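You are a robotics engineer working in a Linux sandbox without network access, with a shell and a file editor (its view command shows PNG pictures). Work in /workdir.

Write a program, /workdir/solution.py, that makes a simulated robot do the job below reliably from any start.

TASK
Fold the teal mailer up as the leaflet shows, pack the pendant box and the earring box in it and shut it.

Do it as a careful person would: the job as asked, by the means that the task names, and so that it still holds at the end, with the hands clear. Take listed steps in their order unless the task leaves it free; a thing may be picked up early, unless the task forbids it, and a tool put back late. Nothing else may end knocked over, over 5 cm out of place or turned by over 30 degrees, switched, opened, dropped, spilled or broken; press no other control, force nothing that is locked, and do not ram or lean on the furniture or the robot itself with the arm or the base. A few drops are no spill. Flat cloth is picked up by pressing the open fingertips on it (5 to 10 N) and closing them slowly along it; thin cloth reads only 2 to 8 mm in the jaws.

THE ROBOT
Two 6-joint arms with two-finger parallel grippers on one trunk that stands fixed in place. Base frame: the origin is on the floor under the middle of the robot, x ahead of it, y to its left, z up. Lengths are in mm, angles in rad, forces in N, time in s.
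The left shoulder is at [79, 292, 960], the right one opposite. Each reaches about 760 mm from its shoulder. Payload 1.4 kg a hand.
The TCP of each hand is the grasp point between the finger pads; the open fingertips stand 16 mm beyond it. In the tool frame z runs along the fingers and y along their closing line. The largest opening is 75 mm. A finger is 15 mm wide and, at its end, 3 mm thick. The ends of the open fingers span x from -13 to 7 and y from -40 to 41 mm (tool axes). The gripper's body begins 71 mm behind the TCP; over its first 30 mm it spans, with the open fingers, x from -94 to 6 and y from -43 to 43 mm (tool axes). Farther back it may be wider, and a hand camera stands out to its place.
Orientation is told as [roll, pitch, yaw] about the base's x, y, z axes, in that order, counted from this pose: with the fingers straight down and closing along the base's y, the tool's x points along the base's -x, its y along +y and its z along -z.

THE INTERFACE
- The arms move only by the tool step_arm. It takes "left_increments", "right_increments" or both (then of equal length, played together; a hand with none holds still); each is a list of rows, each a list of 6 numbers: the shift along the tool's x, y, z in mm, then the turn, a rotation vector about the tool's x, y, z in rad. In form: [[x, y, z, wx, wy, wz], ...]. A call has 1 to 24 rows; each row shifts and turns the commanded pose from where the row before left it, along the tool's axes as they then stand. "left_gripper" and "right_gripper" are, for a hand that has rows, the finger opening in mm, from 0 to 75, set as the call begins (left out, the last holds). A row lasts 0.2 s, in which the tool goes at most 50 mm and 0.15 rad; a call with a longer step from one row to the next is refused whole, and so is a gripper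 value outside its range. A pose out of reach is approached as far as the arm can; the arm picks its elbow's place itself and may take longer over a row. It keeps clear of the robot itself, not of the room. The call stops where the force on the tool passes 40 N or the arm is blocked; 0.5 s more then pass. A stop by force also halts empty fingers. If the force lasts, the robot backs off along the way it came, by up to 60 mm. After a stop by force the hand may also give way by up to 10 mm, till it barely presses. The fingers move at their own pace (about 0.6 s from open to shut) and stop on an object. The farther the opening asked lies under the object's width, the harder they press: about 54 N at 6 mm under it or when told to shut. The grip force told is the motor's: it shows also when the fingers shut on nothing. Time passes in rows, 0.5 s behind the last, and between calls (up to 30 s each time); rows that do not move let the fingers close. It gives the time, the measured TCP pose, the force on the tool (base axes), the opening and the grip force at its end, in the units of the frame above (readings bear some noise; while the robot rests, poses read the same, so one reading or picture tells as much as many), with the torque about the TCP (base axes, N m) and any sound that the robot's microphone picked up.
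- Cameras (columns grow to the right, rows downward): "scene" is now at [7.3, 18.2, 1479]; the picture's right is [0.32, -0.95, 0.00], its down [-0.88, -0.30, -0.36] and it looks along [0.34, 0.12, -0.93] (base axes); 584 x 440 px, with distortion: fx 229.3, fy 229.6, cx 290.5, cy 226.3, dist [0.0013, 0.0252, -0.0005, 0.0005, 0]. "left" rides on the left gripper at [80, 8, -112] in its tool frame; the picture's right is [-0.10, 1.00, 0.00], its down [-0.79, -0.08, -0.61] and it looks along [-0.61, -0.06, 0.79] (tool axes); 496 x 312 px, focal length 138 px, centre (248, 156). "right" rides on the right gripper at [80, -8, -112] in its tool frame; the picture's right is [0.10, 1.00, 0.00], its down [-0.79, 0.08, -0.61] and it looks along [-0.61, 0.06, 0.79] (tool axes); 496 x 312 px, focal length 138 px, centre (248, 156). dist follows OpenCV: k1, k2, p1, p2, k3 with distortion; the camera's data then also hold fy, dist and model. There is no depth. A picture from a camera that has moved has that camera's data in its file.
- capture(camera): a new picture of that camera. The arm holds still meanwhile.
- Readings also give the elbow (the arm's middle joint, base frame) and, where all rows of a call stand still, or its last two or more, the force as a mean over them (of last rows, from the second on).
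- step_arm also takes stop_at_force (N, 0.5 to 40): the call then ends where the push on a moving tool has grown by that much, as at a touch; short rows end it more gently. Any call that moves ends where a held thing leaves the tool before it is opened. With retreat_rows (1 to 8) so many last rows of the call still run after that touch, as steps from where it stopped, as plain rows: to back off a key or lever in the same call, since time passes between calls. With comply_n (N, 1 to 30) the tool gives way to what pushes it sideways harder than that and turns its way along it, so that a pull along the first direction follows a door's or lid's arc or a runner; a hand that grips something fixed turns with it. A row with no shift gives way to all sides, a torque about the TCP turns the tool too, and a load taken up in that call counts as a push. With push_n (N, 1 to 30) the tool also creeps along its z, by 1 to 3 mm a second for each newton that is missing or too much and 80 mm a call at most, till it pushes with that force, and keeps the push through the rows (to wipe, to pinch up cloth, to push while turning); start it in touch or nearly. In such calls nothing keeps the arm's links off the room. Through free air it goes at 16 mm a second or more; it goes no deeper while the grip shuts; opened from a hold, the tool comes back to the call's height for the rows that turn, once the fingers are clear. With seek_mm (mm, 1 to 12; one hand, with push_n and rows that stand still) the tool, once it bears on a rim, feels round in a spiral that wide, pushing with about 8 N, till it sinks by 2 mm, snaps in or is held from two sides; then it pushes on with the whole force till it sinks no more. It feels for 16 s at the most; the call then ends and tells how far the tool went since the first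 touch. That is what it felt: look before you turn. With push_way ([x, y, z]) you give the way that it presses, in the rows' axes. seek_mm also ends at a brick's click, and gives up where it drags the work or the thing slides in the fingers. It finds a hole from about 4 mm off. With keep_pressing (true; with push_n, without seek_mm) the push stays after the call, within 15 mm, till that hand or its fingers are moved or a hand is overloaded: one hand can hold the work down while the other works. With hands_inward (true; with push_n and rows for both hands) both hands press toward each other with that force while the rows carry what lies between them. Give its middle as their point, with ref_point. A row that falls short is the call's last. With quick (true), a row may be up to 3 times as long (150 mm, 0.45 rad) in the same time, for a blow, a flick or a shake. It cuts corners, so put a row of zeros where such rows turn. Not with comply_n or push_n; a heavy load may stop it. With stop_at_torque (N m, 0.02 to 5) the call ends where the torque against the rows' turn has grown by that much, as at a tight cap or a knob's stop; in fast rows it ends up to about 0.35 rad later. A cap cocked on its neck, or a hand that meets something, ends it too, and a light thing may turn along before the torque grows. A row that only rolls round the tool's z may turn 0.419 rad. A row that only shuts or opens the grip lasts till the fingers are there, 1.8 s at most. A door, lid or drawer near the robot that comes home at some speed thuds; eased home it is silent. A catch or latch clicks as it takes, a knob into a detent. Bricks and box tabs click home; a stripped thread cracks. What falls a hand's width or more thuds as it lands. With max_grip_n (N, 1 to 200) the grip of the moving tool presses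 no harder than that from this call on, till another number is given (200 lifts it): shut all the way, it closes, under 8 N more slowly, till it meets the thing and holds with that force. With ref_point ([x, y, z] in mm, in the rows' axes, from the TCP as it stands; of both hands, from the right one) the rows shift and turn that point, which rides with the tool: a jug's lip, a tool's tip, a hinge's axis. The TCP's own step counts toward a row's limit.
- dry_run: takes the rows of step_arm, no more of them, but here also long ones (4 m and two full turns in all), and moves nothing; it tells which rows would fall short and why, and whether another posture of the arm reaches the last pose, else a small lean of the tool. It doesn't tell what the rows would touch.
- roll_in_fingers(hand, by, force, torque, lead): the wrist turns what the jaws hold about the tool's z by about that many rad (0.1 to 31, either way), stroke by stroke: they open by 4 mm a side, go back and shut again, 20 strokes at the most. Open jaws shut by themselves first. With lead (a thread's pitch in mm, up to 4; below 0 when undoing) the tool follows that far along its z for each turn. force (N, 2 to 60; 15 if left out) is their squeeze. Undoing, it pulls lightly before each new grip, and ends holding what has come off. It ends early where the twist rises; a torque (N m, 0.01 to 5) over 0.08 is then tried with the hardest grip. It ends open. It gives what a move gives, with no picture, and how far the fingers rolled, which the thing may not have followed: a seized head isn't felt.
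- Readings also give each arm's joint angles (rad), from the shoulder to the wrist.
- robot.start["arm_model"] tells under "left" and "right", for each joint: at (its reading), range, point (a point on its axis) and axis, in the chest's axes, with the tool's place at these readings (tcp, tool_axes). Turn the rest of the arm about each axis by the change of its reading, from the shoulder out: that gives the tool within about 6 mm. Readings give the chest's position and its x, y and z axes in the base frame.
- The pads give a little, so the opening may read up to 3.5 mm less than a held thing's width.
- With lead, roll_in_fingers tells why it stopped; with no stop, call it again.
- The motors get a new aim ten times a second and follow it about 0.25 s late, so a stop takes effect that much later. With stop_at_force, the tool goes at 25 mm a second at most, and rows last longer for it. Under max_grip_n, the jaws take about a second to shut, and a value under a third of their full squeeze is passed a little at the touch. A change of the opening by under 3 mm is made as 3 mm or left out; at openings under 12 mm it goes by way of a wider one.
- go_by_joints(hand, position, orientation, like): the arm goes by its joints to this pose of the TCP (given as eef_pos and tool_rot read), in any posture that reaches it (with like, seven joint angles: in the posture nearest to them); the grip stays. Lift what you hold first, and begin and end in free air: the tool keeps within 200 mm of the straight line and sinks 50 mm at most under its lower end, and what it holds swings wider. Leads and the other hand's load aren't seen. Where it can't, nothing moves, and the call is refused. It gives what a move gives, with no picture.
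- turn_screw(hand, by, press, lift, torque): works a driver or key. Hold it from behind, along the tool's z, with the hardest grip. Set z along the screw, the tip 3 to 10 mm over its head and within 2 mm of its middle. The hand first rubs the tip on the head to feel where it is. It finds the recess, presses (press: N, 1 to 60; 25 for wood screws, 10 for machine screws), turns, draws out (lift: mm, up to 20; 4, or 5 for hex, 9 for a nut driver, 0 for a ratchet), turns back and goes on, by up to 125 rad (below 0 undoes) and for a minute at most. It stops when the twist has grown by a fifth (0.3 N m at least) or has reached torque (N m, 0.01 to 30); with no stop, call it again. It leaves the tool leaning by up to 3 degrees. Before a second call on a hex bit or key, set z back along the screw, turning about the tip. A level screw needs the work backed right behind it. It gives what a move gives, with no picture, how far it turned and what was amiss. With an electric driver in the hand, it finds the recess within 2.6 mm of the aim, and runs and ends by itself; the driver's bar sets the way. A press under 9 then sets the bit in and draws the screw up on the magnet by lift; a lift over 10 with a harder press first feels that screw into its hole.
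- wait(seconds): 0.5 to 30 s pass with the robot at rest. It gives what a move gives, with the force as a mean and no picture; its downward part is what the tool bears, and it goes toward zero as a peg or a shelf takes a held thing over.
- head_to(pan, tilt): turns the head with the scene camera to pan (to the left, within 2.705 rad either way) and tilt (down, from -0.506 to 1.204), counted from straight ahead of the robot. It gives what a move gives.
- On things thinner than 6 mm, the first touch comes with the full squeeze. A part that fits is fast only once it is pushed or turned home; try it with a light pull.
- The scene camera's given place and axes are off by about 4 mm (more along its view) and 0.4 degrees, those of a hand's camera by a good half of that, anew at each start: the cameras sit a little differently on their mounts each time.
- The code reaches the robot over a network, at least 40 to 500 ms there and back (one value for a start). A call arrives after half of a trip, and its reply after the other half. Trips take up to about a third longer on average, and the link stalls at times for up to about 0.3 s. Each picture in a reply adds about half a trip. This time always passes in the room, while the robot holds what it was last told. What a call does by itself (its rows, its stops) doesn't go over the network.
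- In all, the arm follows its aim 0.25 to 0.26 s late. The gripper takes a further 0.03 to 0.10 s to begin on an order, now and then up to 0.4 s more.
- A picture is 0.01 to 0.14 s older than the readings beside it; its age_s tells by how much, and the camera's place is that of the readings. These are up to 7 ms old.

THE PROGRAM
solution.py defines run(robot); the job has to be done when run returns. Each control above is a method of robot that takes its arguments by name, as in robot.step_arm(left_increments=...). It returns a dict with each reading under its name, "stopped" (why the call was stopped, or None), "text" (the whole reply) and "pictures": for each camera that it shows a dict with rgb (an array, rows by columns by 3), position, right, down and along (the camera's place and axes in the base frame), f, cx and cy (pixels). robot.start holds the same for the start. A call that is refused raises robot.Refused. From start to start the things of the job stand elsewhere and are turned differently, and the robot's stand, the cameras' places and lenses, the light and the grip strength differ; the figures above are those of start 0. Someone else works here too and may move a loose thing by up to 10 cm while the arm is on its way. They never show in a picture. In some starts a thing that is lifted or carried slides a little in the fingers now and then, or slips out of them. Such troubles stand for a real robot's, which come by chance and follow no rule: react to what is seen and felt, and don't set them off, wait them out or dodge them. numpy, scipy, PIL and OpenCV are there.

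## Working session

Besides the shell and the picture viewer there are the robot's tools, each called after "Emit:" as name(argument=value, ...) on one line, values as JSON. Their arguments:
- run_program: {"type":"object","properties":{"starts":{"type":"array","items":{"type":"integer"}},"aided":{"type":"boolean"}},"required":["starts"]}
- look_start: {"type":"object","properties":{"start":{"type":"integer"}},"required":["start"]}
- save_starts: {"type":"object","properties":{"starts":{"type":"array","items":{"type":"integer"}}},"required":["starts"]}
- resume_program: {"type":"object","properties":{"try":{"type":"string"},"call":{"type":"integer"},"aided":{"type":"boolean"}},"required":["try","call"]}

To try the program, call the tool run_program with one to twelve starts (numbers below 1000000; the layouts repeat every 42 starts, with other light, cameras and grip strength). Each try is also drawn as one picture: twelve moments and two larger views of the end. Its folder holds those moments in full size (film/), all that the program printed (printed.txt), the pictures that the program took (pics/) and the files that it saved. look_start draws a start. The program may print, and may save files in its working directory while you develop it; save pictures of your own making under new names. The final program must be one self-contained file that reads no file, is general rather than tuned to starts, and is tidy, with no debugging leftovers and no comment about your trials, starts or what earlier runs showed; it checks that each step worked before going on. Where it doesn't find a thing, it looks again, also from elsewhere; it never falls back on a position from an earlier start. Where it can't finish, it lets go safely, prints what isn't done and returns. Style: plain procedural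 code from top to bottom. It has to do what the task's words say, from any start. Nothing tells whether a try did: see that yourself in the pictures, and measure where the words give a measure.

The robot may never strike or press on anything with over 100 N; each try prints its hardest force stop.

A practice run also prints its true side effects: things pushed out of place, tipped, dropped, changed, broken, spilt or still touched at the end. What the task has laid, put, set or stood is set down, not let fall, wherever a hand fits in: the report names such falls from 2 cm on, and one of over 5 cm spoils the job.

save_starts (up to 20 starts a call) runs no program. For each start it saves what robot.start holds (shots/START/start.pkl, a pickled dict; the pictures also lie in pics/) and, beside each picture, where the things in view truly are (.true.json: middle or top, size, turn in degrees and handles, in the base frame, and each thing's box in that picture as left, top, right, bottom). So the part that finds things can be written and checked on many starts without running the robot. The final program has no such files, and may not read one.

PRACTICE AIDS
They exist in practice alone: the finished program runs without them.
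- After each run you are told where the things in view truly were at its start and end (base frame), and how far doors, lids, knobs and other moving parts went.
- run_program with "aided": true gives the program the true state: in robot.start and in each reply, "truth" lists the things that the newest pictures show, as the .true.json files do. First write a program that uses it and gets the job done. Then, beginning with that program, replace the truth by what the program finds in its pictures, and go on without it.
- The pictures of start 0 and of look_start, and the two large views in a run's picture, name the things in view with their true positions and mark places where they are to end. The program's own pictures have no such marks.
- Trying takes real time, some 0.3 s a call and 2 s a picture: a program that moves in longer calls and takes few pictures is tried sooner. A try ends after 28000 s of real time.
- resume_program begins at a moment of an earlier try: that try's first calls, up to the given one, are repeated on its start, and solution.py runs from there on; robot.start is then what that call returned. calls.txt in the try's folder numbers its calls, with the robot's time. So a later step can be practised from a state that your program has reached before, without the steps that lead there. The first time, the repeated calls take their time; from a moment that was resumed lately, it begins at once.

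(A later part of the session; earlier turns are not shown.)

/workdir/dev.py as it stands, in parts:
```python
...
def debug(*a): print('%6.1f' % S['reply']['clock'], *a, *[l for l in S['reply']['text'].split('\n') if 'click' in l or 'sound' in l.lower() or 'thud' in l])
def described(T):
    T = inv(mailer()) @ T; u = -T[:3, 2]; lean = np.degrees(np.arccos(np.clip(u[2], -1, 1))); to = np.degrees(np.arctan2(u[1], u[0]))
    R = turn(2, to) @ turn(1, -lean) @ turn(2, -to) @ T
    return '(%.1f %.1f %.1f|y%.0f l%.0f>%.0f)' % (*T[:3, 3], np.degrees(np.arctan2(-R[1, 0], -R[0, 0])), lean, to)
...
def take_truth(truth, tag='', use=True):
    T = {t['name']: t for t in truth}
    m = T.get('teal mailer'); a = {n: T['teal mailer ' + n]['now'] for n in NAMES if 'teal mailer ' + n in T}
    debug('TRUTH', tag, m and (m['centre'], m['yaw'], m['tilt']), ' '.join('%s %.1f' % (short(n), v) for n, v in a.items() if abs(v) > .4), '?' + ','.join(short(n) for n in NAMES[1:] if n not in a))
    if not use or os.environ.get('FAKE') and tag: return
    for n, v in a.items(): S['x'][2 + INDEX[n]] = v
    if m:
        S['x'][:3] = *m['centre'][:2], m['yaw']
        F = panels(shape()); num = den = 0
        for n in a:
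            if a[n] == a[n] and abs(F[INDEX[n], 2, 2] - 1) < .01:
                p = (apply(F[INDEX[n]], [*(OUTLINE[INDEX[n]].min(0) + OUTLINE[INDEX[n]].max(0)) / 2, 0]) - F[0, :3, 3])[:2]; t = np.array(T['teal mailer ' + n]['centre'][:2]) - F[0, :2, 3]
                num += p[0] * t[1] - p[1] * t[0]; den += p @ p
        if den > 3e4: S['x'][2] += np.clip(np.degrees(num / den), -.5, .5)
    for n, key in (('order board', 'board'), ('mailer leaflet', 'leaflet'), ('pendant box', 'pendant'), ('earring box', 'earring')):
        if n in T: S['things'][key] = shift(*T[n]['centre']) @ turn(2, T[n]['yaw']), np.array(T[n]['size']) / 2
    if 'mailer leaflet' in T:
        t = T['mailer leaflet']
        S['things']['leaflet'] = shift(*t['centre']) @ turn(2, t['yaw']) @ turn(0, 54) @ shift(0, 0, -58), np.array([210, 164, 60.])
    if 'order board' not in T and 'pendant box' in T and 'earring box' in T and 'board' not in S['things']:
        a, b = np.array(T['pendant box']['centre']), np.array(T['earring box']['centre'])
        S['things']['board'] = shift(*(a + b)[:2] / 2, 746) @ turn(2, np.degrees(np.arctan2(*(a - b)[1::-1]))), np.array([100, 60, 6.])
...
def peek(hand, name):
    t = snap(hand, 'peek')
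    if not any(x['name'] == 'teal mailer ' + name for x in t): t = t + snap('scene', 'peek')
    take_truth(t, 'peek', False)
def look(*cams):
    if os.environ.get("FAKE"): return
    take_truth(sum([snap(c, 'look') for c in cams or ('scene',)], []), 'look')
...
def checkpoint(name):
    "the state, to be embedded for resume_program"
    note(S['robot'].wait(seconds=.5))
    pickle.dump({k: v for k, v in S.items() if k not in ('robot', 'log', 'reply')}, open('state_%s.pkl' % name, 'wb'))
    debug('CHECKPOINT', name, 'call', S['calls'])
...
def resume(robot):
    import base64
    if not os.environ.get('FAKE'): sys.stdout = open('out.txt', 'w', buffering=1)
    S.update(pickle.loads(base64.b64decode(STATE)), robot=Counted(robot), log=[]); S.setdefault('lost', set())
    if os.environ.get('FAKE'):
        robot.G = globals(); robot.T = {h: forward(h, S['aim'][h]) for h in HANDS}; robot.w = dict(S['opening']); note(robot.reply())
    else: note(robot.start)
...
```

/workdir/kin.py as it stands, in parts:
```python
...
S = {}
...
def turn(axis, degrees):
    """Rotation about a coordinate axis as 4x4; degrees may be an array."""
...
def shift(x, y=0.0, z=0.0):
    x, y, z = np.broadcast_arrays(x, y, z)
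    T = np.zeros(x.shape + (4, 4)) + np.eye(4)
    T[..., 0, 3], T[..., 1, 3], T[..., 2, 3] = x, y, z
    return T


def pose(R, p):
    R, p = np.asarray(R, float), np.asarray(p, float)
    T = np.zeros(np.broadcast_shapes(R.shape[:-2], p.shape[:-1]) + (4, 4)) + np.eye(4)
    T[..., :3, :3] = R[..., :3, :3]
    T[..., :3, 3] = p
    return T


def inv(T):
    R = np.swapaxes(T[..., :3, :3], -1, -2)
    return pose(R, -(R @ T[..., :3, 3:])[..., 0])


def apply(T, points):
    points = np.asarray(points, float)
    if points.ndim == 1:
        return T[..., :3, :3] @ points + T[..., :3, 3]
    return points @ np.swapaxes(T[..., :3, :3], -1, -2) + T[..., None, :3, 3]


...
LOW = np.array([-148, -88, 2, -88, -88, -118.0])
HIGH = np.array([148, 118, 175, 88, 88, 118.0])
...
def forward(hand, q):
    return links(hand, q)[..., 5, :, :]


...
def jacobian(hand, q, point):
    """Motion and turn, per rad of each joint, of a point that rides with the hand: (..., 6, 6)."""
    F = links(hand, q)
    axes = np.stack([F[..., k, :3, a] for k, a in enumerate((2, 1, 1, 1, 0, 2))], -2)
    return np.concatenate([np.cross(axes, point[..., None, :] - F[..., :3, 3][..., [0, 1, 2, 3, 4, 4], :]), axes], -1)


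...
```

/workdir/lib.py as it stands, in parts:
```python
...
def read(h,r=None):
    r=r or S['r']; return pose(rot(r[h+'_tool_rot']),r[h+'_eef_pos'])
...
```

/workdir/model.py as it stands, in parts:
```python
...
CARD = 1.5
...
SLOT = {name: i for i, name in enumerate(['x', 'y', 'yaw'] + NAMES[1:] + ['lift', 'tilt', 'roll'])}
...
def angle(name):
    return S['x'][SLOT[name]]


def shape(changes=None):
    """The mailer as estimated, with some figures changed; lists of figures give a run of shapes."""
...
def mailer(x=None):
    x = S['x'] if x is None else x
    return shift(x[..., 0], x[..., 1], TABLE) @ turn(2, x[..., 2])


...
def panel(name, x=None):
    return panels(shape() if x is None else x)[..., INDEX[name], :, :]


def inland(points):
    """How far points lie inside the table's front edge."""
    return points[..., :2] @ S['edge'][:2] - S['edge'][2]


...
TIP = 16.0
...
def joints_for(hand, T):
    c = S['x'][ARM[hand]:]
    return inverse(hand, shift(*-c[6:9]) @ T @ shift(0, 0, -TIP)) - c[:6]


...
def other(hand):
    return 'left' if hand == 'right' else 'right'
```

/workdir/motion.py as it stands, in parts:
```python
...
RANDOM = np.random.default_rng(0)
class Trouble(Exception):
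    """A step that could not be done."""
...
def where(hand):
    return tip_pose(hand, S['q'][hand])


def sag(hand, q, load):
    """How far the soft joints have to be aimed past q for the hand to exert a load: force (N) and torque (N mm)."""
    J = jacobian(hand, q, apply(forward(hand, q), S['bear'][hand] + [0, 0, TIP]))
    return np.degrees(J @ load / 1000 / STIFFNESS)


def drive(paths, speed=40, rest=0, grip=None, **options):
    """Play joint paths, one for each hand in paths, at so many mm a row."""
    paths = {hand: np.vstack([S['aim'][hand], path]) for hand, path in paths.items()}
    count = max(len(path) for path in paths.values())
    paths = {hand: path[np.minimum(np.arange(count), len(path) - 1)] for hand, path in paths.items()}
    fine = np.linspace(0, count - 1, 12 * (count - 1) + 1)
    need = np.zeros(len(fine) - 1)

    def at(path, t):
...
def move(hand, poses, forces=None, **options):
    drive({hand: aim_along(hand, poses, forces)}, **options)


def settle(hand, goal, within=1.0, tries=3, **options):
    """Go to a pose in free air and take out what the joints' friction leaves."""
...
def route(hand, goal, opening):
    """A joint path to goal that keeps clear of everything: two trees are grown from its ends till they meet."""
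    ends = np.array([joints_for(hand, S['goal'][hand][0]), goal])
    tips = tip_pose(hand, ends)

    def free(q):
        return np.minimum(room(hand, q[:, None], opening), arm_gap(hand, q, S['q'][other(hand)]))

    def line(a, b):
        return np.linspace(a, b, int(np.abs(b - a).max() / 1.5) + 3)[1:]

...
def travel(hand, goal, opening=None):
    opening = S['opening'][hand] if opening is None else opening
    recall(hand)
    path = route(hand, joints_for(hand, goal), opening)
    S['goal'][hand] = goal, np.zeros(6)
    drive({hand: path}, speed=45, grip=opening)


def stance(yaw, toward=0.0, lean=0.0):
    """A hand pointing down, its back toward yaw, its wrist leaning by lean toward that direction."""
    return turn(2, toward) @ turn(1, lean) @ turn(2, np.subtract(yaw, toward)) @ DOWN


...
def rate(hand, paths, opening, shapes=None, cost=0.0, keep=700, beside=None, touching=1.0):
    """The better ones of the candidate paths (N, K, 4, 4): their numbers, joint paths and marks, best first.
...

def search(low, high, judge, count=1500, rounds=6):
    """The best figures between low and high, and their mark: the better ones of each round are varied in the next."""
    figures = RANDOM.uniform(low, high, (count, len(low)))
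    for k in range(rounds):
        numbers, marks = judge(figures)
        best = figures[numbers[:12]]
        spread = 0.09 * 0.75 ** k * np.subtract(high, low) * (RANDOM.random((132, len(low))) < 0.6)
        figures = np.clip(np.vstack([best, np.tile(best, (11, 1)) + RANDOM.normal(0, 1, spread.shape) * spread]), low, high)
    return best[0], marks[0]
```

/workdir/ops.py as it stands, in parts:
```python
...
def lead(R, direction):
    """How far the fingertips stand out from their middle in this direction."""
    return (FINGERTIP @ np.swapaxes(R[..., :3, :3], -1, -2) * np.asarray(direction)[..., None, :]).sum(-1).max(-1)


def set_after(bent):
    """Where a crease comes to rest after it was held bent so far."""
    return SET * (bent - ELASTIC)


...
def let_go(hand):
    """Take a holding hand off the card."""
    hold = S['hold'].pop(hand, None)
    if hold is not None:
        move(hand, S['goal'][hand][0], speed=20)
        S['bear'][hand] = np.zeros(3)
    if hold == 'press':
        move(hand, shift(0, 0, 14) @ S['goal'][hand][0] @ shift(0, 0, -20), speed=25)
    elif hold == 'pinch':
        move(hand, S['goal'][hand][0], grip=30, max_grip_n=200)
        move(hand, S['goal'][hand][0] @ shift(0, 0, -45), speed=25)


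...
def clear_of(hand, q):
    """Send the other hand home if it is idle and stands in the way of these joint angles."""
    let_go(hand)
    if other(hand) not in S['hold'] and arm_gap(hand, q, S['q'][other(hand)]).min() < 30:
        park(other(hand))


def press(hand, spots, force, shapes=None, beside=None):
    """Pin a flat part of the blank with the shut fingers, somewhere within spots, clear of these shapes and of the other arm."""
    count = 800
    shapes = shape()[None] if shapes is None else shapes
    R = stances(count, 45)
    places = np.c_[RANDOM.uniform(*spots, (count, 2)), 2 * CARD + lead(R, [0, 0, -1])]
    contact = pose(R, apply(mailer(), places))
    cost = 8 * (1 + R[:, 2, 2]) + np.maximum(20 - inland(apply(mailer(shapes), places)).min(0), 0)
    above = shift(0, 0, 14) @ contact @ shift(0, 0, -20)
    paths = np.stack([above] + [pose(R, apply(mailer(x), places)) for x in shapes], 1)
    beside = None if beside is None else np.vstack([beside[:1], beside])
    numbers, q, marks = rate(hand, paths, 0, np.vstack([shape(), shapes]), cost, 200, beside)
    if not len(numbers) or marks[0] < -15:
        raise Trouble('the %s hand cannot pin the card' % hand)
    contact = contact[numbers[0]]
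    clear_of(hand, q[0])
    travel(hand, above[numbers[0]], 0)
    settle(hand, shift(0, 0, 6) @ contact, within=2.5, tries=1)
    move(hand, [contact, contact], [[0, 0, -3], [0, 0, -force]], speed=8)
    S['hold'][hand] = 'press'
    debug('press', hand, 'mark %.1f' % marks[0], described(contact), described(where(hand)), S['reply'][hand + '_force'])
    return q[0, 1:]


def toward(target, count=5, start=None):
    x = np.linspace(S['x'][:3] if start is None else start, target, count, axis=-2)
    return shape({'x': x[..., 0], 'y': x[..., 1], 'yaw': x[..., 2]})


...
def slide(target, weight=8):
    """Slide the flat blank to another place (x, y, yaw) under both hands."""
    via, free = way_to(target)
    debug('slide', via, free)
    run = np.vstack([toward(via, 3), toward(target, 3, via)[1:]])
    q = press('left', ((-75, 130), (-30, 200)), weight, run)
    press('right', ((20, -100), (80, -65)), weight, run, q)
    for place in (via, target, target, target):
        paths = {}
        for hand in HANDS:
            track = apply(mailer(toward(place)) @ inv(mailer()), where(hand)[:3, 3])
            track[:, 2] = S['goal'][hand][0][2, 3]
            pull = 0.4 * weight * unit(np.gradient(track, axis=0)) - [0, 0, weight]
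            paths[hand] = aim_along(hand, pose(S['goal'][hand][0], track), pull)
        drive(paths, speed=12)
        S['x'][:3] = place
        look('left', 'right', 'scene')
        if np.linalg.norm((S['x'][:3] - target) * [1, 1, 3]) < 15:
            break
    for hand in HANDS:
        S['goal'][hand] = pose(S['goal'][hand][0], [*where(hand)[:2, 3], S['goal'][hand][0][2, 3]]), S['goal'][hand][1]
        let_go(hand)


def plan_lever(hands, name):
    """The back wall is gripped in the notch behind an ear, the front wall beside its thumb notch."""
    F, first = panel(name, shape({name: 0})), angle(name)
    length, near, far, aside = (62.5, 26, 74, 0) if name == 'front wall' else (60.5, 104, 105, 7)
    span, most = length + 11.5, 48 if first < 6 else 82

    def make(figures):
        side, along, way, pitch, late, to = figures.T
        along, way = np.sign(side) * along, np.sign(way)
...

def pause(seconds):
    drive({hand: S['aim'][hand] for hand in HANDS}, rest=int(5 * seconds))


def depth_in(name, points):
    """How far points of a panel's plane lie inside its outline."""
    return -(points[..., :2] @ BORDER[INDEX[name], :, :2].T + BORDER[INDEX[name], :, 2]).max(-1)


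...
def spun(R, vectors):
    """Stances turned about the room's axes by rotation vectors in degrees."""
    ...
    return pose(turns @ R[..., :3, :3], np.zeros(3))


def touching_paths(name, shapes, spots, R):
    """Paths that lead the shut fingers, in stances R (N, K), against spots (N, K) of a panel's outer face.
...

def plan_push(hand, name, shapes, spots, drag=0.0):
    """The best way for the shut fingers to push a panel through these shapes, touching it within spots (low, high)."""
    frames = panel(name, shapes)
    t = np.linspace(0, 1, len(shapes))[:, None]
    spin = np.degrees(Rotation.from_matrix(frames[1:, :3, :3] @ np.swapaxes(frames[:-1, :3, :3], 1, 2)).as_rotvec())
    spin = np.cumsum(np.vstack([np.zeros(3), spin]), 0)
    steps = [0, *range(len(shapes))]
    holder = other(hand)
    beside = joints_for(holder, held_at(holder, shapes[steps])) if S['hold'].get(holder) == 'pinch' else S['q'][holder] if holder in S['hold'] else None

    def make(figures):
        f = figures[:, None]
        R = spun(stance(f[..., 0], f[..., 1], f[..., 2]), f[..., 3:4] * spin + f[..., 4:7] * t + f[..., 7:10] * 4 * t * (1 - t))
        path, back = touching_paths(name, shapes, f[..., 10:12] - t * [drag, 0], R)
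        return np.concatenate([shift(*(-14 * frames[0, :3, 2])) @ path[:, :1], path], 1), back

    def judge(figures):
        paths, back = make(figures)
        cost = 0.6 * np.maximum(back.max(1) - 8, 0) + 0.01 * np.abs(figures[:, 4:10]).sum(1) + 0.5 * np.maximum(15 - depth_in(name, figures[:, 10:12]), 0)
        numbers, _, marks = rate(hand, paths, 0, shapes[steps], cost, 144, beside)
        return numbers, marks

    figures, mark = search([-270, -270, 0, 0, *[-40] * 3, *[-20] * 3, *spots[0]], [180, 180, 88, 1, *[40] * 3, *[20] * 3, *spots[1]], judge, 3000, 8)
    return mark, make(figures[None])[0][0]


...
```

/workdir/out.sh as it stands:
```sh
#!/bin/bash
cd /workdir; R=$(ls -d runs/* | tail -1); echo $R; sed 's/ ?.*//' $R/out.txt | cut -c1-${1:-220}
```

Emit:
resume_program(try="036_start15", call=62, aided=true)

```text
start 15: the program ran to its end; ended at 185 s after 43 calls; force stops 0; side effects: parcel left front ear is still touched; picture: runs/040_start15/film.png
truly, at the start (base frame, mm): teal mailer middle [446.0, 45.0, 741.0], turned -75.0 degrees; pendant box middle [646.0, -106.0, 762.0], turned -159.0 degrees; teal mailer inside top [450.0, 46.0, 743.0], turned -75.0 degrees; earring box middle [674.0, -192.0, 761.0], turned -159.0 degrees; teal mailer left inner wall middle [398.0, 233.0, 741.0], turned to -0.0 degrees (shut 90.0, open 0.0); mailer leaflet middle [601.0, 436.0, 873.0], turned -47.0 degrees; teal mailer left wall top middle [406.0, 200.0, 741.0], turned to -0.0 degrees (shut 90.0, open 0.0); teal mailer left outer wall middle [415.0, 166.0, 741.0], turned to -0.0 degrees (shut 90.0, open 0.0); teal mailer left front ear middle [339.0, 133.0, 741.0], turned to -0.0 degrees (shut 90.0, open 0.0);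 teal mailer left back ear middle [497.0, 175.0, 741.0], turned to 0.0 degrees (shut 90.0, open 0.0)
truly, at the end (base frame, mm): teal mailer middle [420.0, 56.0, 754.0], turned -15.0 degrees; pendant box middle [646.0, -106.0, 762.0], turned -159.0 degrees; teal mailer inside top [421.0, 60.0, 754.0], turned -15.0 degrees; earring box middle [674.0, -192.0, 761.0], turned -159.0 degrees; teal mailer left outer wall middle [299.0, 88.0, 754.0], turned to -0.0 degrees (shut 90.0, open 0.0); teal mailer left back ear middle [332.0, 162.0, 746.0], turned to 0.6 degrees (shut 90.0, open 0.0); teal mailer left wall top middle [265.0, 97.0, 754.0], turned to 0.2 degrees (shut 90.0, open 0.0); teal mailer left front ear middle [294.0, 19.0, 790.0], turned to 0.3 degrees (shut 90.0, open 0.0); teal mailer left inner wall middle [233.0, 106.0, 754.0], turned to 0.0 degrees (shut 90.0, open 0.0); teal mailer back wall middle [441.0, 135.0, 746.0], turned to 20.5 degrees (shut 90.0, open 0.0); teal mailer front wall middle [402.0, -10.0, 791.0], turned to 38.8 degrees (shut 90.0, open 0.0); teal mailer left lid wing middle [360.0, 240.0, 755.0], turned to 0.9 degrees (shut 90.0, open 0.0); teal mailer lid middle [462.0, 213.0, 755.0], turned to -0.3 degrees (shut 90.0, open 0.0); teal mailer right back ear middle [549.0, 105.0, 745.0], turned to 0.3 degrees (shut 90.0, open 0.0); teal mailer right outer wall middle [541.0, 24.0, 754.0], turned to 0.3 degrees (shut 90.0, open 0.0); teal mailer right front ear middle [511.0, -39.0, 790.0], turned to 0.0 degrees (shut 90.0, open 0.0)
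truly, parts that move: teal mailer left inner wall turns from 90 (shut) to 0 (open) degrees: -0 at the start, -0 to -0 on the way, 0 at the end; teal mailer left wall top turns from 90 (shut) to 0 (open) degrees: -0 at the start, -0 to 0.2 on the way, 0.2 at the end; teal mailer left outer wall turns from 90 (shut) to 0 (open) degrees: -0 at the start, -0 to 0.4 on the way, -0 at the end; teal mailer left front ear turns from 90 (shut) to 0 (open) degrees: -0 at the start, -0 to 0.3 on the way, 0.3 at the end; teal mailer left back ear turns from 90 (shut) to 0 (open) degrees: 0 at the start, 0 to 1.2 on the way, 0.6 at the end; teal mailer front wall turns from 90 (shut) to 0 (open) degrees: 39.5 at the start, 38.8 to 39.5 on the way, 38.8 at the end; teal mailer back wall turns from 90 (shut) to 0 (open) degrees: 0.1 at the start, 0 to 62.1 on the way, 20.5 at the end; teal mailer right front ear turns from 90 (shut) to 0 (open) degrees: 0.1 at the start, 0 to 0.1 on the way, 0 at the end
```

```bash
cd /workdir && ./out.sh 200
```

```text
runs/040_start15
 121.2 lever left back wall 47.887623831716 mark 13.5 (-104.5 76.0 1.6|y-0 l2>87) (-104.5 66.6 24.2|y-0 l39>-90)
 127.5 touch [  0.6 -10.    1. ] (-101.2 66.8 5.1|y0 l8>95) [-1.9, 2.6, 2.9]
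 135.1 gripped 72.3 12.6 (-99.7 68.8 -0.3|y1 l2>102) [-4.0, 2.4, 20.4]
 135.1 TRUTH peek ([420.0, 85.0, 742.0], -15.0, 0) fw 39.5
 138.6 rolled 55.8 (-99.0 50.6 17.4|y-0 l35>-90) (-101.2 59.2 24.2|y-0 l39>-90) [-3.0, 3.2, 27.7]
 138.6 TRUTH peek ([420.0, 84.0, 742.0], -15.0, 0) fw 39.4 lbe 0.9
 142.1 TRUTH look ([420.0, 83.0, 742.0], -15.0, 0) fw 39.4 lbe 0.9
 142.1 lever left back wall 47.95711487307133 mark 13.6 (-104.2 76.0 1.6|y0 l2>90) (-104.2 66.6 24.2|y-0 l39>-90)
 148.4 touch [  1.7 -13.5   1.3] (-99.0 63.6 5.4|y-0 l9>97) [-1.8, 1.3, 0.3]
 155.7 gripped 70.1 12.7 (-96.9 65.7 -0.4|y1 l2>102) [-5.3, 1.4, 18.6]
 155.7 TRUTH peek ([424.0, 73.0, 742.0], -13.0, 0) fw 39.3
 159.2 rolled 57.9 (-96.5 52.2 19.1|y0 l37>-91) (-99.0 56.0 24.2|y-0 l39>-90) [-3.7, 5.7, 24.3]
 159.2 TRUTH peek ([423.0, 69.0, 742.0], -15.0, 0) fw 39.2 bw 10.1 l -1.0 lbe 1.2
 162.5 TRUTH look ([424.0, 68.0, 751.0], -13.0, 11) fw 39.2 bw 11.0 l -0.9 lbe 1.2
 162.5 lever left back wall 71.74244369767852 mark 5.0 (-104.2 75.8 5.1|y-0 l3>-100) (-104.2 57.7 29.9|y-1 l57>-93)
 168.2 touch [ 0.5 -2.1  1.7] (-103.2 73.8 9.2|y-0 l1>154) [-2.3, 0.8, -0.6]
 175.5 gripped 70.7 13.3 (-97.5 76.7 3.0|y1 l4>-120) [-3.3, 1.1, 21.9]
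 175.5 TRUTH peek ([423.0, 66.0, 742.0], -14.0, 0) fw 39.2 bw 10.0 l -0.9 lbe 1.2
 179.6 rolled 57.8 (-98.5 58.5 24.7|y-1 l55>-94) (-103.2 57.8 29.9|y-1 l57>-93) [-0.7, 10.6, 27.5]
 179.6 TRUTH peek ([420.0, 59.0, 742.0], -17.0, 0) fw 39.0 bw 62.1 l -0.8 lbe 0.6
 183.1 TRUTH look ([420.0, 56.0, 752.0], -15.0, 12) fw 38.8 bw 20.5 lbe 0.6 llw 0.9
 183.1 lever left back wall 73.43441445539004 mark 3.7 (-104.9 75.2 8.0|y0 l8>-77) (-104.9 58.5 29.1|y-1 l55>-91)
 184.9 stopped: None ['left hand out of reach, approached as far as the arm can: row 1 (row 1: joint 4 at its end (1 is at the shoulder); short by 22.0 mm and 0.105 rad)']
Traceback (most recent call last):
  File "solution.py", line 952, in run
    try: job(robot)
         ~~~^^^^^^^
  File "solution.py", line 961, in job
    lever(['left'], 'back wall')
    ~~~~~^^^^^^^^^^^^^^^^^^^^^^^
  File "solution.py", line 695, in lever
    travel(hand, above, span + 1)
    ~~~~~~^^^^^^^^^^^^^^^^^^^^^^^
  File "solution.py", line 485, in travel
    drive({hand: path}, speed=45, grip=opening)
    ~~~~~^^^^^^^^^^^^^^^^^^^^^^^^^^^^^^^^^^^^^^
  File "solution.py", line 372, in drive
    raise Trouble('a hand met something' if reply['stopped'] else 'a pose was out of reach')
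<run_path>.Trouble: a pose was out of reach
```

```bash
cd /workdir && grep -v "right_\|chest\|elbow\|torque\|taken\|capture\|joints allow\|grasp_f" runs/040_start15/texts.txt | tail -50 | cut -c1-260
```

```text
left_eef_pos: [342.1, 168.3, 766.2]
left_tool_rot: [0.016, 0.039, -0.261]
left_force: [-2.3, 0.8, -0.6]
left_width: 73.0
left_joint angles: [0.421, 0.634, 0.0, 1.906, 0.642, 1.581, 0.159]
## 95 step_arm {'left_increments': 6} 
clock: 170.0
left_eef_pos: [348.3, 169.2, 759.9]
left_tool_rot: [0.079, 0.019, -0.258]
left_force: [-3.4, 1.8, 20.1]
left_width: 72.8
left_joint angles: [0.44, 0.658, 0.0, 1.894, 0.623, 1.644, 0.182]
## 96 step_arm {'max_grip_n': 14, 'left_gripper': 57.0, 'left_increments': 1} 
clock: 175.5
left_eef_pos: [348.0, 169.0, 760.1]
left_tool_rot: [0.088, 0.021, -0.244]
left_force: [-3.3, 1.1, 21.9]
left_mean force: [-3.28, 1.72, 21.87]
left_width: 70.7
left_joint angles: [0.443, 0.66, 0.0, 1.888, 0.63, 1.651, 0.199]
## 98 step_arm {'left_increments': 17} 
clock: 179.6
left_eef_pos: [347.6, 138.3, 783.4]
left_tool_rot: [1.007, 0.023, -0.3]
left_force: [-0.7, 10.6, 27.5]
left_mean force: [-0.47, 9.92, 27.83]
left_width: 57.8
left_joint angles: [0.817, 1.147, 0.0, 1.251, 1.419, 2.388, 0.806]
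## 100 step_arm {'max_grip_n': 200, 'left_gripper': 73.0, 'left_increments': 2} 
clock: 180.7
left_eef_pos: [349.6, 141.2, 791.7]
left_tool_rot: [1.035, 0.033, -0.321]
left_force: [3.1, -0.1, 16.3]
left_width: 71.5
left_joint angles: [0.82, 1.138, 0.0, 1.255, 1.445, 2.416, 0.803]
## 101 step_arm {'left_increments': 9} 
clock: 183.1
left_eef_pos: [351.4, 101.0, 808.4]
left_tool_rot: [0.962, -0.079, -0.304]
left_force: [0.1, 0.5, -0.9]
left_width: 72.8
left_joint angles: [0.873, 1.124, 0.0, 1.124, 1.508, 2.368, 0.874]
## 105 step_arm {'left_gripper': 73.0, 'left_increments': 9} 
clock: 184.9
left_eef_pos: [348.9, 105.0, 811.0]
left_tool_rot: [0.968, -0.066, -0.302]
left_force: [2.2, -3.2, -2.1]
left_width: 72.8
left_joint angles: [0.871, 1.115, 0.0, 1.141, 1.517, 2.367, 0.878]
left hand out of reach, approached as far as the arm can: row 1 (row 1: joint 4 at its end (1 is at the shoulder); short by 22.0 mm and 0.105 rad)
```

```bash
cd /workdir
cp ops.py old/ops_p2.py && python3 - <<'EOF'
s=open('motion.py').read()
s=s.replace("""    J = jacobian(hand, q, apply(forward(hand, q), S['bear'][hand] + [0, 0, TIP]))""","""    J = jacobian(hand, q, apply(forward(hand, q), [0, 0, TIP]))""")
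s=s.replace("""    ends = np.array([joints_for(hand, S['goal'][hand][0]), goal])""","""    ends = np.clip([joints_for(hand, S['goal'][hand][0]), goal], LOW + 1, HIGH - 1)""")
s=s.replace("""def drive(paths""","""def bearing(T, point, force):
    \"\"\"The load of a force that acts at a point of the hand.\"\"\"
    return np.r_[force, np.cross(T[:3, :3] @ point, force)]


def drive(paths""")
s=s.replace("""def search(low, high, judge, count=1500, rounds=6):""","""def search(low, high, judge, count=1500, rounds=6, seed=None):""")
s=s.replace("""    figures = RANDOM.uniform(low, high, (count, len(low)))
""","""    figures = RANDOM.uniform(low, high, (count, len(low)))
    if seed is not None:
        figures[0] = seed
""")
open('motion.py','w').write(s)

s=open('ops.py').read()
s=s.replace("""        S['bear'][hand] = np.zeros(3)
    if hold == 'press':""","""    if hold == 'press':""")
a=s.index("def press(hand"); b=s.index("def toward(")
s=s[:a]+'''def plan_press(hand, spots, shapes, beside=None):
    """The best way to pin a flat part of the mailer with the shut fingers, within spots (low, high),
    clear of these shapes and of the other arm's joints meanwhile."""
    steps = np.vstack([shape(), shapes])
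    beside = None if beside is None else np.vstack([beside[:1], beside])

    def make(figures):
        R = stance(*figures.T[:3])
        places = np.c_[figures[:, 3:], 2 * CARD + lead(R, [0, 0, -1])]
        contact = np.stack([pose(R, apply(mailer(x), places)) for x in steps], 1)
        contact[:, 0] = shift(0, 0, 14) @ contact[:, 0] @ shift(0, 0, -20)
        return contact

    def judge(figures):
        paths = make(figures)
        cost = 0.04 * figures[:, 2] + np.maximum(20 - inland(paths[:, 1:, :3, 3]).min(1), 0)
        numbers, _, marks = rate(hand, paths, 0, steps, cost, 144, beside)
        return numbers, marks

    figures, mark = search([-270, -270, 0, *spots[0]], [180, 180, 70, *spots[1]], judge, 800, 5)
    return mark, make(figures[None])[0]


def press(hand, path, force):
    """Pin the card with the shut fingers."""
    above, contact = path[:2]
    clear_of(hand, joints_for(hand, path))
    travel(hand, above, 0)
    settle(hand, shift(0, 0, 6) @ contact, within=2.5, tries=1)
    move(hand, [contact, contact], [[0, 0, -3], [0, 0, -force]], speed=8)
    S['hold'][hand] = 'press'
    S['x'][19:22] = 0
    debug('press', hand, described(contact), described(where(hand)), S['reply'][hand + '_force'])


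'''+s[b:]
s=s.replace("""    q = press('left', ((-75, 130), (-30, 200)), weight, run)
    press('right', ((20, -100), (80, -65)), weight, run, q)
""","""    left = plan_press('left', ((-75, 130), (-30, 200)), run)[1]
    right = plan_press('right', ((20, -100), (80, -65)), run, joints_for('left', left[1:]))[1]
    press('left', left, weight)
    press('right', right, weight)
""")
a=s.index("def plan_lever("); b=s.index("def pause(")
s=s[:a]+'''# For each flap that is lifted by a lever: how far out its edge lies, where along the edge it may be gripped,
# and how far to the side the fingertip comes down. The back wall is gripped in the notch behind an ear.
EDGES = {'front wall': (62.5, 26, 74, 0), 'back wall': (60.5, 104, 105, 7), 'left inner wall': (61, 0, 0, 0), 'right inner wall': (61, 0, 0, 0)}


def plan_lever(hand, name):
    flat = shape({name: 0, 'tilt': 0})
    F, first = panel(name, flat), angle(name)
    length, near, far, aside = EDGES[name]
    span, most = length + 11.5, 48 if first < 6 else 82

    def make(figures):
        side, along, way, pitch, late, to = figures.T
        along, way = np.sign(side) * along, np.sign(way)
        bent = np.radians(np.linspace(first, to, 7, axis=1))
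        x, z = length * np.cos(bent) + CARD * np.sin(bent) + span - length, length * np.sin(bent) - CARD * np.cos(bent) - CARD
        roll = np.degrees(np.arctan2(z, x) - np.clip(z[:, :1] - 4, 0, 9) / span)
        pitch = pitch[:, None] + (late - pitch)[:, None] * np.linspace(0, 1, 7) ** 2
        pin = F @ shift(length - span, along[:, None], CARD + 6 * np.abs(np.sin(np.radians(pitch))))
        arc = pin @ turn(1, -roll) @ shift(np.hypot(x, z) / 2) @ turn(0, pitch) @ stance(90 * way)[:, None]
        outer = shift(0, -way * span / 2, 0)
        touch = arc[:, 0] @ outer @ turn(0, -4 * way) @ inv(outer)
        landing = shift(*((7 - 0.3 * aside) * F[:3, :1] + aside * np.sign(side) * F[:3, 1:2])) @ touch
        return np.concatenate([np.stack([shift(0, 0, 25) @ landing, landing, touch], 1), arc], 1), outer[:, :3, 3], np.degrees(bent)

    def judge(figures):
        paths, outer, bent = make(figures)
        side, along, way, pitch, late, to = figures.T
        cost = 0.3 * np.abs(pitch) + 0.1 * np.abs(late) + 0.3 * (most - to) + 0.05 * np.abs(along - np.clip(40, near, far))
        cost += np.maximum(14 - inland((paths[:, 1] @ shift(*outer.T))[:, :3, 3]), 0)
        shapes = shape({name: bent[np.argmax(to), [0, 0, 0, *range(7)]], 'tilt': 0})
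        numbers, _, marks = rate(hand, paths, span + 1, shapes, cost, 100)
        return numbers, marks

    figures, mark = search((-1, near, -1, -6, -30, 42), (1, far, 1, 6, 30, most), judge, 600, 4)
    paths, outer, bent = make(figures[None])
    return mark, hand, paths[0], outer[0], bent[0]


def lever(hands, name, grip=14, weight=25):
    """Lift a flat wall with one hand: one fingertip pins the card down inside the crease,
    the other grips the wall's edge, and the hand rolls over the first."""
    mark, hand, path, outer, bent = max((plan_lever(hand, name) for hand in hands), key=lambda plan: plan[0])
    if mark < -10:
        raise Trouble('no hand can reach the ' + name)
    above, landing, touch, arc = *path[:3], path[3:]
    inward, flat, span = -panel(name, shape({name: 0, 'tilt': 0}))[:3, 0], bent[0] < 6, 2 * abs(outer[1])
    down = np.array([0, 0, -weight])
    debug('lever', hand, name, bent[-1], 'mark %.1f' % mark, described(arc[0]), described(arc[-1]))
    clear_of(hand, joints_for(hand, path))
    travel(hand, above, span + 1)
    settle(hand, shift(0, 0, 7) @ landing, within=2, tries=1)
    loads = [bearing(touch, outer, np.multiply(force, flat)) for force in ([0, 0, 0], [0, 0, -5], inward * 2 - [0, 0, 4])]
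    move(hand, [landing, landing, shift(*(2 * inward)) @ touch], loads, speed=5)
    off = (where(hand) - touch)[:3, 3]
    debug('touch', off, described(where(hand)), S['reply'][hand + '_force'])
    arc = shift(*(off * [1, 1, 0] - 2 * inward)) @ arc
    move(hand, arc[0], bearing(arc[0], -outer * (0.3 if flat else 1), down), speed=6)
    move(hand, arc[0], bearing(arc[0], -outer * (0.9 if flat else 1), down), grip=span - 15, max_grip_n=grip, speed=1, rest=2)
    debug('gripped', S['reply'][hand + '_width'], S['reply'][hand + '_grasp_force'], described(where(hand)), S['reply'][hand + '_force'])
    loads = np.array([bearing(T, -outer, down) for T in arc])
    move(hand, arc[1], loads[1], speed=1.5)
    debug('begun', S['reply'][hand + '_width'], S['reply'][hand + '_grasp_force'], described(where(hand)))
    move(hand, arc[2:], loads[2:], speed=7, rest=5)
    debug('rolled', S['reply'][hand + '_width'], described(where(hand)), described(arc[-1]), S['reply'][hand + '_force'])
    peek(hand, name)
    rest = max(set_after(bent[-1] - 8), bent[0])
    back = np.arange(5, np.abs(bent - rest - 5).argmin() - 1, -1)
    move(hand, arc[back], loads[back], speed=7)
    move(hand, arc[back[-1]], loads[back[-1]] / 2, grip=span + 1, max_grip_n=200)
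    here = shift(0, 0, 14) @ arc[back[-1]]
    move(hand, [here, shift(0, 0, 10) @ here @ shift(0, 0, -30)], speed=8)
    S['x'][SLOT[name]] = rest


'''+s[b:]
a=s.index("def plan_push(")
s=s[:a]+'''def plan_push(hand, name, shapes, spots, drag=0.0, beside=None, seed=None):
    """The best way for the shut fingers to push a panel through these shapes, touching it within spots (low, high)."""
    frames = panel(name, shapes)
    t = np.linspace(0, 1, len(shapes))[:, None]
    spin = np.degrees(Rotation.from_matrix(frames[1:, :3, :3] @ np.swapaxes(frames[:-1, :3, :3], 1, 2)).as_rotvec())
    spin = np.cumsum(np.vstack([np.zeros(3), spin]), 0)
    steps = [0, *range(len(shapes))]

    def make(figures):
        f = figures[:, None]
        R = spun(stance(f[..., 0], f[..., 1], f[..., 2]), f[..., 3:4] * spin + f[..., 4:7] * t + f[..., 7:10] * 4 * t * (1 - t))
        path, back = touching_paths(name, shapes, f[..., 10:12] - t * [drag, 0], R)
        return np.concatenate([shift(*(-10 * frames[0, :3, 2])) @ path[:, :1], path], 1), back

    def judge(figures):
        paths, back = make(figures)
        cost = 0.6 * np.maximum(back.max(1) - 8, 0) + 0.01 * np.abs(figures[:, 4:10]).sum(1) + 0.5 * np.maximum(15 - depth_in(name, figures[:, 10:12]), 0)
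        numbers, _, marks = rate(hand, paths, 0, shapes[steps], cost, 144, beside)
        return numbers, marks

    figures, mark = search([-270, -270, 0, 0, *[-40] * 3, *[-20] * 3, *spots[0]], [180, 180, 88, 1, *[40] * 3, *[20] * 3, *spots[1]], judge, 3000, 8, seed)
    return mark, make(figures[None])[0][0], figures


def plan_fold(hand, name, shapes, spots, pins, drag=0.0):
    """A push by this hand and a pin by the other that keep clear of each other."""
    mark, path, seed = plan_push(hand, name, shapes, spots, drag)
    held, pin = max((plan_press(other(hand), region, shapes, joints_for(hand, path[1:])) for region in pins), key=lambda plan: plan[0])
    if held < min(mark, 5):
        mark, path, seed = plan_push(hand, name, shapes, spots, drag, joints_for(other(hand), pin[1]), seed)
        held, pin = max((plan_press(other(hand), region, shapes, joints_for(hand, path[1:])) for region in pins), key=lambda plan: plan[0])
    debug('plan', hand, name, 'push %.1f pin %.1f' % (mark, held), described(path[1]), described(path[-1]), described(pin[1]))
    return min(mark, held), hand, pin, seed


def push(hand, name, shapes, path, crease, force):
    """Fold a crease through these shapes with the shut fingers on a panel, and let it come back to rest."""
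    normals, bent = panel(name, shapes)[:, :3, 2], shapes[:, SLOT[crease]]
    rest = set_after(bent[-1])
    travel(hand, path[0], 0)
    settle(hand, path[0], within=2.5, tries=1)
    for steps in np.array_split(np.arange(len(shapes)), 3):
        move(hand, path[1:][steps], force * normals[steps], speed=10)
        debug('pushed', bent[steps[-1]], described(where(hand)), described(path[1:][steps[-1]]))
        peek(hand, crease)
    pause(3)
    steps = np.arange(len(shapes) - 2, max(np.searchsorted(bent, rest - 4) - 2, -1), -1)
    move(hand, path[1:][steps], force * normals[steps] * np.maximum(bent[steps, None] - rest, 0) / (bent[-1] - rest), speed=10)
    move(hand, shift(*(-6 * normals[steps[-1]])) @ path[1:][steps[-1]] @ shift(0, 0, -15), speed=20)
    S['x'][SLOT[crease]] = rest


def fold(hands, name, crease, most, spots, pins, force, drag=0.0):
    """One hand pins the mailer, the other bends a crease so far."""
    def shapes():
        return shape({crease: np.linspace(angle(crease), most, 9), 'tilt': 0})

    mark, hand, pin, seed = max((plan_fold(hand, name, shapes(), spots, pins, drag) for hand in hands), key=lambda plan: plan[0])
    if mark < -15:
        raise Trouble('the hands cannot fold the ' + crease)
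    let_go(hand)
    press(other(hand), pin, 10)
    look('left', 'right', 'scene')
    mark, path, _ = plan_push(hand, name, shapes(), spots, drag, S['q'][other(hand)], seed)
    debug('push', hand, name, 'mark %.1f' % mark, described(path[1]), described(path[len(path) // 2]), described(path[-1]))
    push(hand, name, shapes(), path, crease, force)
    look('left', 'right', 'scene')


BASE_PIN = (-70, -35), (70, 25)
'''
open('ops.py','w').write(s)
s=open('dev.py').read()
s=s.replace("""        S['x'][:3] = *m['centre'][:2], m['yaw']
""","""        S['x'][:3] = *m['centre'][:2], m['yaw']; S['x'][20] = m['tilt'] if m['centre'][2] > 744 else 0
""")
open('dev.py','w').write(s)
EOF
python3 embed.py 35 a; grep -n "CHECK\|TRUTH look" runs/035_start15/out.txt | cut -c1-120
cat > x1.py <<'EOF'
from dev import *
def job(robot):
    resume(robot)
    for k in range(4):
        if angle('back wall') > 26: break
        lever(['left'], 'back wall')
        look('left', 'right', 'scene')
    checkpoint('a')
    fold(['left'], 'lid', 'back wall', 135, ((18, -65), (35, 65)), [BASE_PIN], 1.4, 10)
    checkpoint('b')
EOF
./mk.sh kin.py model.py motion.py ops.py dev.py state.py x1.py && time python3 fake.py 15 | cut -c1-170 | grep -v TRUTH
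```

```text
035_start15 call 48
21:  34.0 TRUTH look ([363.0, 77.0, 742.0], -45.0, 0)  ?lfe,rlw
22:  36.9 TRUTH look ([401.0, 70.0, 742.0], -21.0, 0)  ?tf,lfe,rbe,rlw
23:  38.6 TRUTH look ([406.0, 69.0, 742.0], -16.0, 0)  ?l,tf,lfe,rlw
24:  48.5 TRUTH look ([408.0, 69.0, 742.0], -15.0, 0)  ?rfe,row,rwt,riw
30:  84.6 TRUTH look ([413.0, 80.0, 742.0], -15.0, 0) fw 18.0 lbe 0.7 ?tf,llw,riw,rlw
31:  85.8 CHECKPOINT a call 48
   0.0 lever left back wall 47.85256475375906 mark 13.3 (-104.3 76.0 1.5|y0 l2>93) (-104.3 66.6 24.5|y1 l39>-86)
   4.9 touch [-0.5 -1.9  0. ] (-104.3 74.2 4.0|y-0 l6>91) [0, 0, 0]
   9.7 gripped 57.0 0 (-104.3 76.0 1.5|y0 l2>93) [0, 0, 0]
  12.0 begun 57.0 0 (-104.3 75.8 5.7|y-0 l4>-91)
  15.9 rolled 57.0 (-104.3 66.6 24.5|y1 l39>-86) (-104.3 66.6 24.5|y1 l39>-86) [0, 0, 0]
  21.4 lever left back wall 75.04813533325392 mark 3.2 (-104.0 75.5 6.8|y-0 l6>-115) (-104.0 57.7 29.6|y1 l56>-87)
  25.1 touch [-0.5 -1.9  0. ] (-104.2 73.3 9.3|y-0 l3>-148) [0, 0, 0]
  28.1 gripped 57.0 0 (-104.0 75.5 6.8|y-0 l6>-115) [0, 0, 0]
  31.0 begun 57.0 0 (-104.0 74.2 11.6|y-0 l14>-100)
  35.5 rolled 57.0 (-104.0 57.7 29.6|y1 l56>-87) (-104.0 57.7 29.6|y1 l56>-87) [0, 0, 0]
  41.6 CHECKPOINT a call 73
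  41.6 plan left lid push 11.7 pin 11.7 (-61.9 130.0 54.9|y33 l83>122) (-61.9 -6.0 63.9|y-25 l40>138) (52.9 -34.6 5.1|y-8 l46>-95)
  47.5 press right (52.9 -34.6 5.1|y-8 l46>-95) (52.9 -34.6 5.1|y-8 l46>-95) [0, 0, 0]
  47.5 push left lid mark 11.9 (-61.3 130.0 54.9|y33 l83>122) (-61.3 61.7 90.8|y-3 l69>135) (-61.3 -6.1 63.8|y-21 l49>121)
  55.6 pushed 61.731882064957716 (-61.3 99.0 80.7|y12 l75>131) (-61.3 99.0 80.7|y12 l75>131)
  57.5 pushed 98.36594103247887 (-61.3 42.7 89.7|y-9 l65>135) (-61.3 42.7 89.7|y-9 l65>135)
  59.2 pushed 135.0 (-61.3 -6.1 63.8|y-21 l49>121) (-61.3 -6.1 63.8|y-21 l49>121)
  66.5 CHECKPOINT b call 91
calls 31 cpu 11
real	0m11.109s
user	0m10.637s
sys	0m0.566s
```

Emit:
resume_program(try="035_start15", call=48, aided=true)

```text
start 15: the program ran to its end; ended at 215 s after 84 calls; force stops 0; side effects: parcel is still touched; picture: runs/041_start15/film.png
truly, at the start (base frame, mm): teal mailer middle [446.0, 45.0, 741.0], turned -75.0 degrees; pendant box middle [646.0, -106.0, 762.0], turned -159.0 degrees; teal mailer inside top [450.0, 46.0, 743.0], turned -75.0 degrees; earring box middle [674.0, -192.0, 761.0], turned -159.0 degrees; teal mailer left inner wall middle [398.0, 233.0, 741.0], turned to -0.0 degrees (shut 90.0, open 0.0); mailer leaflet middle [601.0, 436.0, 873.0], turned -47.0 degrees; teal mailer left wall top middle [406.0, 200.0, 741.0], turned to -0.0 degrees (shut 90.0, open 0.0); teal mailer left outer wall middle [415.0, 166.0, 741.0], turned to -0.0 degrees (shut 90.0, open 0.0); teal mailer left front ear middle [339.0, 133.0, 741.0], turned to -0.0 degrees (shut 90.0, open 0.0); teal mailer left back ear middle [497.0, 175.0, 741.0], turned to 0.0 degrees (shut 90.0, open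 0.0)
truly, at the end (base frame, mm): teal mailer middle [411.0, 55.0, 741.0], turned -18.0 degrees; pendant box middle [646.0, -107.0, 762.0], turned -159.0 degrees; teal mailer inside top [412.0, 59.0, 743.0], turned -18.0 degrees; earring box middle [674.0, -193.0, 761.0], turned -159.0 degrees; teal mailer left lid wing middle [338.0, 171.0, 849.0], turned to 1.3 degrees (shut 90.0, open 0.0); teal mailer front wall middle [386.0, -22.0, 751.0], turned to 17.8 degrees (shut 90.0, open 0.0); teal mailer lid middle [438.0, 138.0, 849.0], turned to 1.2 degrees (shut 90.0, open 0.0); teal mailer right outer wall middle [530.0, 16.0, 742.0], turned to 0.2 degrees (shut 90.0, open 0.0); teal mailer left back ear middle [323.0, 149.0, 770.0], turned to 0.3 degrees (shut 90.0, open 0.0); teal mailer tuck flap middle [446.0, 161.0, 923.0], turned to 0.3 degrees (shut 90.0, open 0.0); teal mailer back wall middle [430.0, 114.0, 771.0], turned to 70.9 degrees (shut 90.0, open 0.0); teal mailer right wall top middle [563.0, 5.0, 742.0], turned to -0.0 degrees (shut 90.0, open 0.0); teal mailer right back ear middle [537.0, 78.0, 770.0], turned to 0.0 degrees (shut 90.0, open 0.0); teal mailer right inner wall middle [595.0, -5.0, 742.0], turned to 0.0 degrees (shut 90.0, open 0.0); teal mailer left outer wall middle [292.0, 94.0, 742.0], turned to 0.0 degrees (shut 90.0, open 0.0); teal mailer left front ear middle [279.0, 14.0, 751.0], turned to 0.6 degrees (shut 90.0, open 0.0)
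truly, parts that move: teal mailer left inner wall turns from 90 (shut) to 0 (open) degrees: -0 at the start, -0 to -0 on the way, 0 at the end; teal mailer left wall top turns from 90 (shut) to 0 (open) degrees: -0 at the start, -0 to 0.4 on the way, 0.4 at the end; teal mailer left outer wall turns from 90 (shut) to 0 (open) degrees: -0 at the start, -0 to 0.6 on the way, 0 at the end; teal mailer left front ear turns from 90 (shut) to 0 (open) degrees: -0 at the start, -0 to 0.7 on the way, 0.6 at the end; teal mailer left back ear turns from 90 (shut) to 0 (open) degrees: 0 at the start, 0 to 1.5 on the way, 0.3 at the end; teal mailer front wall turns from 90 (shut) to 0 (open) degrees: 18 at the start, 17.8 to 18 on the way, 17.8 at the end; teal mailer back wall turns from 90 (shut) to 0 (open) degrees: 0 at the start, 0 to 131.1 on the way, 70.9 at the end; teal mailer right front ear turns from 90 (shut) to 0 (open) degrees: 0.1 at the start, 0 to 0.1 on the way, 0 at the end
```

```bash
cd /workdir && ./out.sh 200
```

```text
runs/041_start15
  85.8 lever left back wall 47.85256475375906 mark 13.3 (-104.3 76.0 1.5|y0 l2>93) (-104.3 66.6 24.5|y1 l39>-86)
  92.0 touch [-0.5 -4.7  0.2] (-103.5 71.5 4.3|y0 l7>94) [-2.5, 1.9, 2.4]
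  96.4 gripped 73.0 9.9 (-102.2 75.6 -0.3|y1 l2>115) [-0.3, -2.6, 21.1]
  99.0 begun 72.5 15.8 (-102.0 72.9 3.8|y0 l4>-98)
 102.8 rolled 55.7 (-102.6 54.5 17.4|y2 l35>-85) (-103.5 63.9 24.5|y1 l39>-86) [-5.7, 3.4, 27.2]
 102.8 TRUTH peek ([414.0, 78.0, 742.0], -15.0, 0) fw 17.9 bw 4.0 l -1.6 low 0.5
 108.5 TRUTH look ([414.0, 78.0, 744.0], -15.0, 3) fw 17.9 bw 4.0 l -1.6
 108.5 lever left back wall 48.00000000000001 mark 13.5 (-104.3 76.0 3.6|y0 l1>-86) (-104.3 66.5 24.3|y0 l39>-89)
 114.0 touch [ 2.5 -9.3  0.2] (-99.4 67.7 6.4|y-0 l5>107) [-0.9, 1.8, 0.5]
 118.5 gripped 71.7 11.4 (-89.3 68.6 1.2|y-0 l3>-174) [-3.1, 1.4, 20.0]
 120.5 begun 71.4 9.4 (-89.2 66.6 4.9|y-0 l6>-111)
 124.1 rolled 55.0 (-90.7 53.3 18.0|y1 l36>-92) (-99.4 60.3 24.3|y0 l39>-89) [1.9, 1.5, 25.5]
 124.1 TRUTH peek ([421.0, 67.0, 742.0], -14.0, 0) fw 17.9 bw 10.6 l -1.0 lbe 1.3
 129.7 TRUTH look ([421.0, 67.0, 751.0], -14.0, 11) fw 17.9 bw 11.2 l -1.0 lbe 1.3
 129.7 lever left back wall 70.78686057993787 mark 4.8 (-104.1 75.8 5.2|y0 l3>-68) (-104.1 58.2 29.5|y-0 l55>-91)
 134.6 touch [0.5 0.  0.9] (-103.6 75.9 8.5|y0 l1>31) [-2.4, 1.5, 0.9]
 138.5 gripped 58.6 9.9 (-93.5 83.2 3.4|y0 l5>-102) [-2.4, 2.2, 22.2]
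 141.3 begun 58.4 8.8 (-92.2 80.3 8.2|y1 l13>-97)
 145.4 rolled 58.2 (-95.2 60.9 24.7|y-0 l54>-93) (-103.6 60.3 29.5|y-0 l55>-91) [-1.5, 8.8, 28.7]
 145.4 TRUTH peek ([414.0, 58.0, 742.0], -20.0, 0) fw 17.9 bw 59.3 l -0.9 lbe 1.2
 151.6 TRUTH look ([416.0, 65.0, 763.0], -19.0, 24) fw 17.9 bw 24.5 l -0.7 llw 1.2
 151.6 lever left back wall 77.64115704795589 mark 4.6 (-104.4 74.7 10.0|y0 l11>-82) (-104.4 56.4 29.9|y1 l59>-88)
 156.7 touch [ 0.5 -0.5  1.8] (-103.7 74.0 14.3|y-0 l7>-84) [-1.7, 1.7, 0.9]
 164.6 gripped 66.9 8.6 (-98.4 71.2 7.3|y1 l10>-89) [-1.8, 2.3, 21.9]
 167.7 begun 63.8 8.7 (-98.0 70.0 10.9|y1 l17>-90)
 171.6 rolled 56.3 (-100.5 55.7 24.1|y1 l56>-89) (-103.7 58.1 29.9|y1 l59>-88) [0.0, 5.0, 30.4]
 171.6 TRUTH peek ([413.0, 57.0, 742.0], -20.0, 0) fw 17.9 bw 60.3 lbe 1.3
 177.7 TRUTH look ([413.0, 58.0, 742.0], -20.0, 0) fw 17.9 bw 26.8 l -0.9 lfe 0.6 lbe 0.5 llw 1.2
 179.1 CHECKPOINT a call 109
 179.1 plan left lid push -12.8 pin 12.3 (-47.0 142.6 38.0|y51 l81>141) (-47.0 -8.0 66.2|y-12 l58>114) (45.0 -30.7 4.9|y3 l47>-87)
 188.6 press right (45.0 -30.7 4.9|y3 l47>-87) (43.2 -36.5 -1.1|y2 l45>-87) [1.8, 1.8, 9.8]
 188.6 TRUTH look ([413.0, 57.0, 741.0], -20.0, 0) fw 17.9 bw 26.7 l -0.9 lfe 0.6 lbe 0.5 llw 1.2
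 188.6 push left lid mark -12.7 (-52.3 142.4 38.4|y51 l81>140) (-52.3 71.1 92.4|y14 l61>122) (-52.3 -7.9 66.4|y-12 l50>122)
 201.8 pushed 53.775 (-50.4 113.6 79.2|y31 l72>129) (-52.3 112.5 74.9|y31 l70>129)
 201.8 TRUTH peek ([413.0, 57.0, 742.0], -20.0, 1) fw 17.9 bw 53.2 l 2.3 lfe 0.6 lbe 0.5 llw 1.3
 203.9 pushed 94.3875 (-53.2 48.2 94.6|y7 l58>120) (-52.3 48.9 93.2|y7 l57>121)
 203.9 TRUTH peek ([411.0, 55.0, 742.0], -18.0, 0) fw 17.8 bw 90.6 l 3.2 lbe 0.5 llw 1.3 row 0.5
 206.0 pushed 135.0 (-56.6 -10.5 70.6|y-12 l51>120) (-52.3 -7.9 66.4|y-12 l50>122)
 206.0 TRUTH peek ([411.0, 55.0, 741.0], -18.0, 0) fw 17.8 bw 130.9 l 3.2 lfe 0.6 llw 1.3
 213.2 TRUTH look ([411.0, 55.0, 741.0], -18.0, 0) fw 17.8 bw 70.9 l 1.3 lfe 0.6 llw 1.3
 214.5 CHECKPOINT b call 132
```

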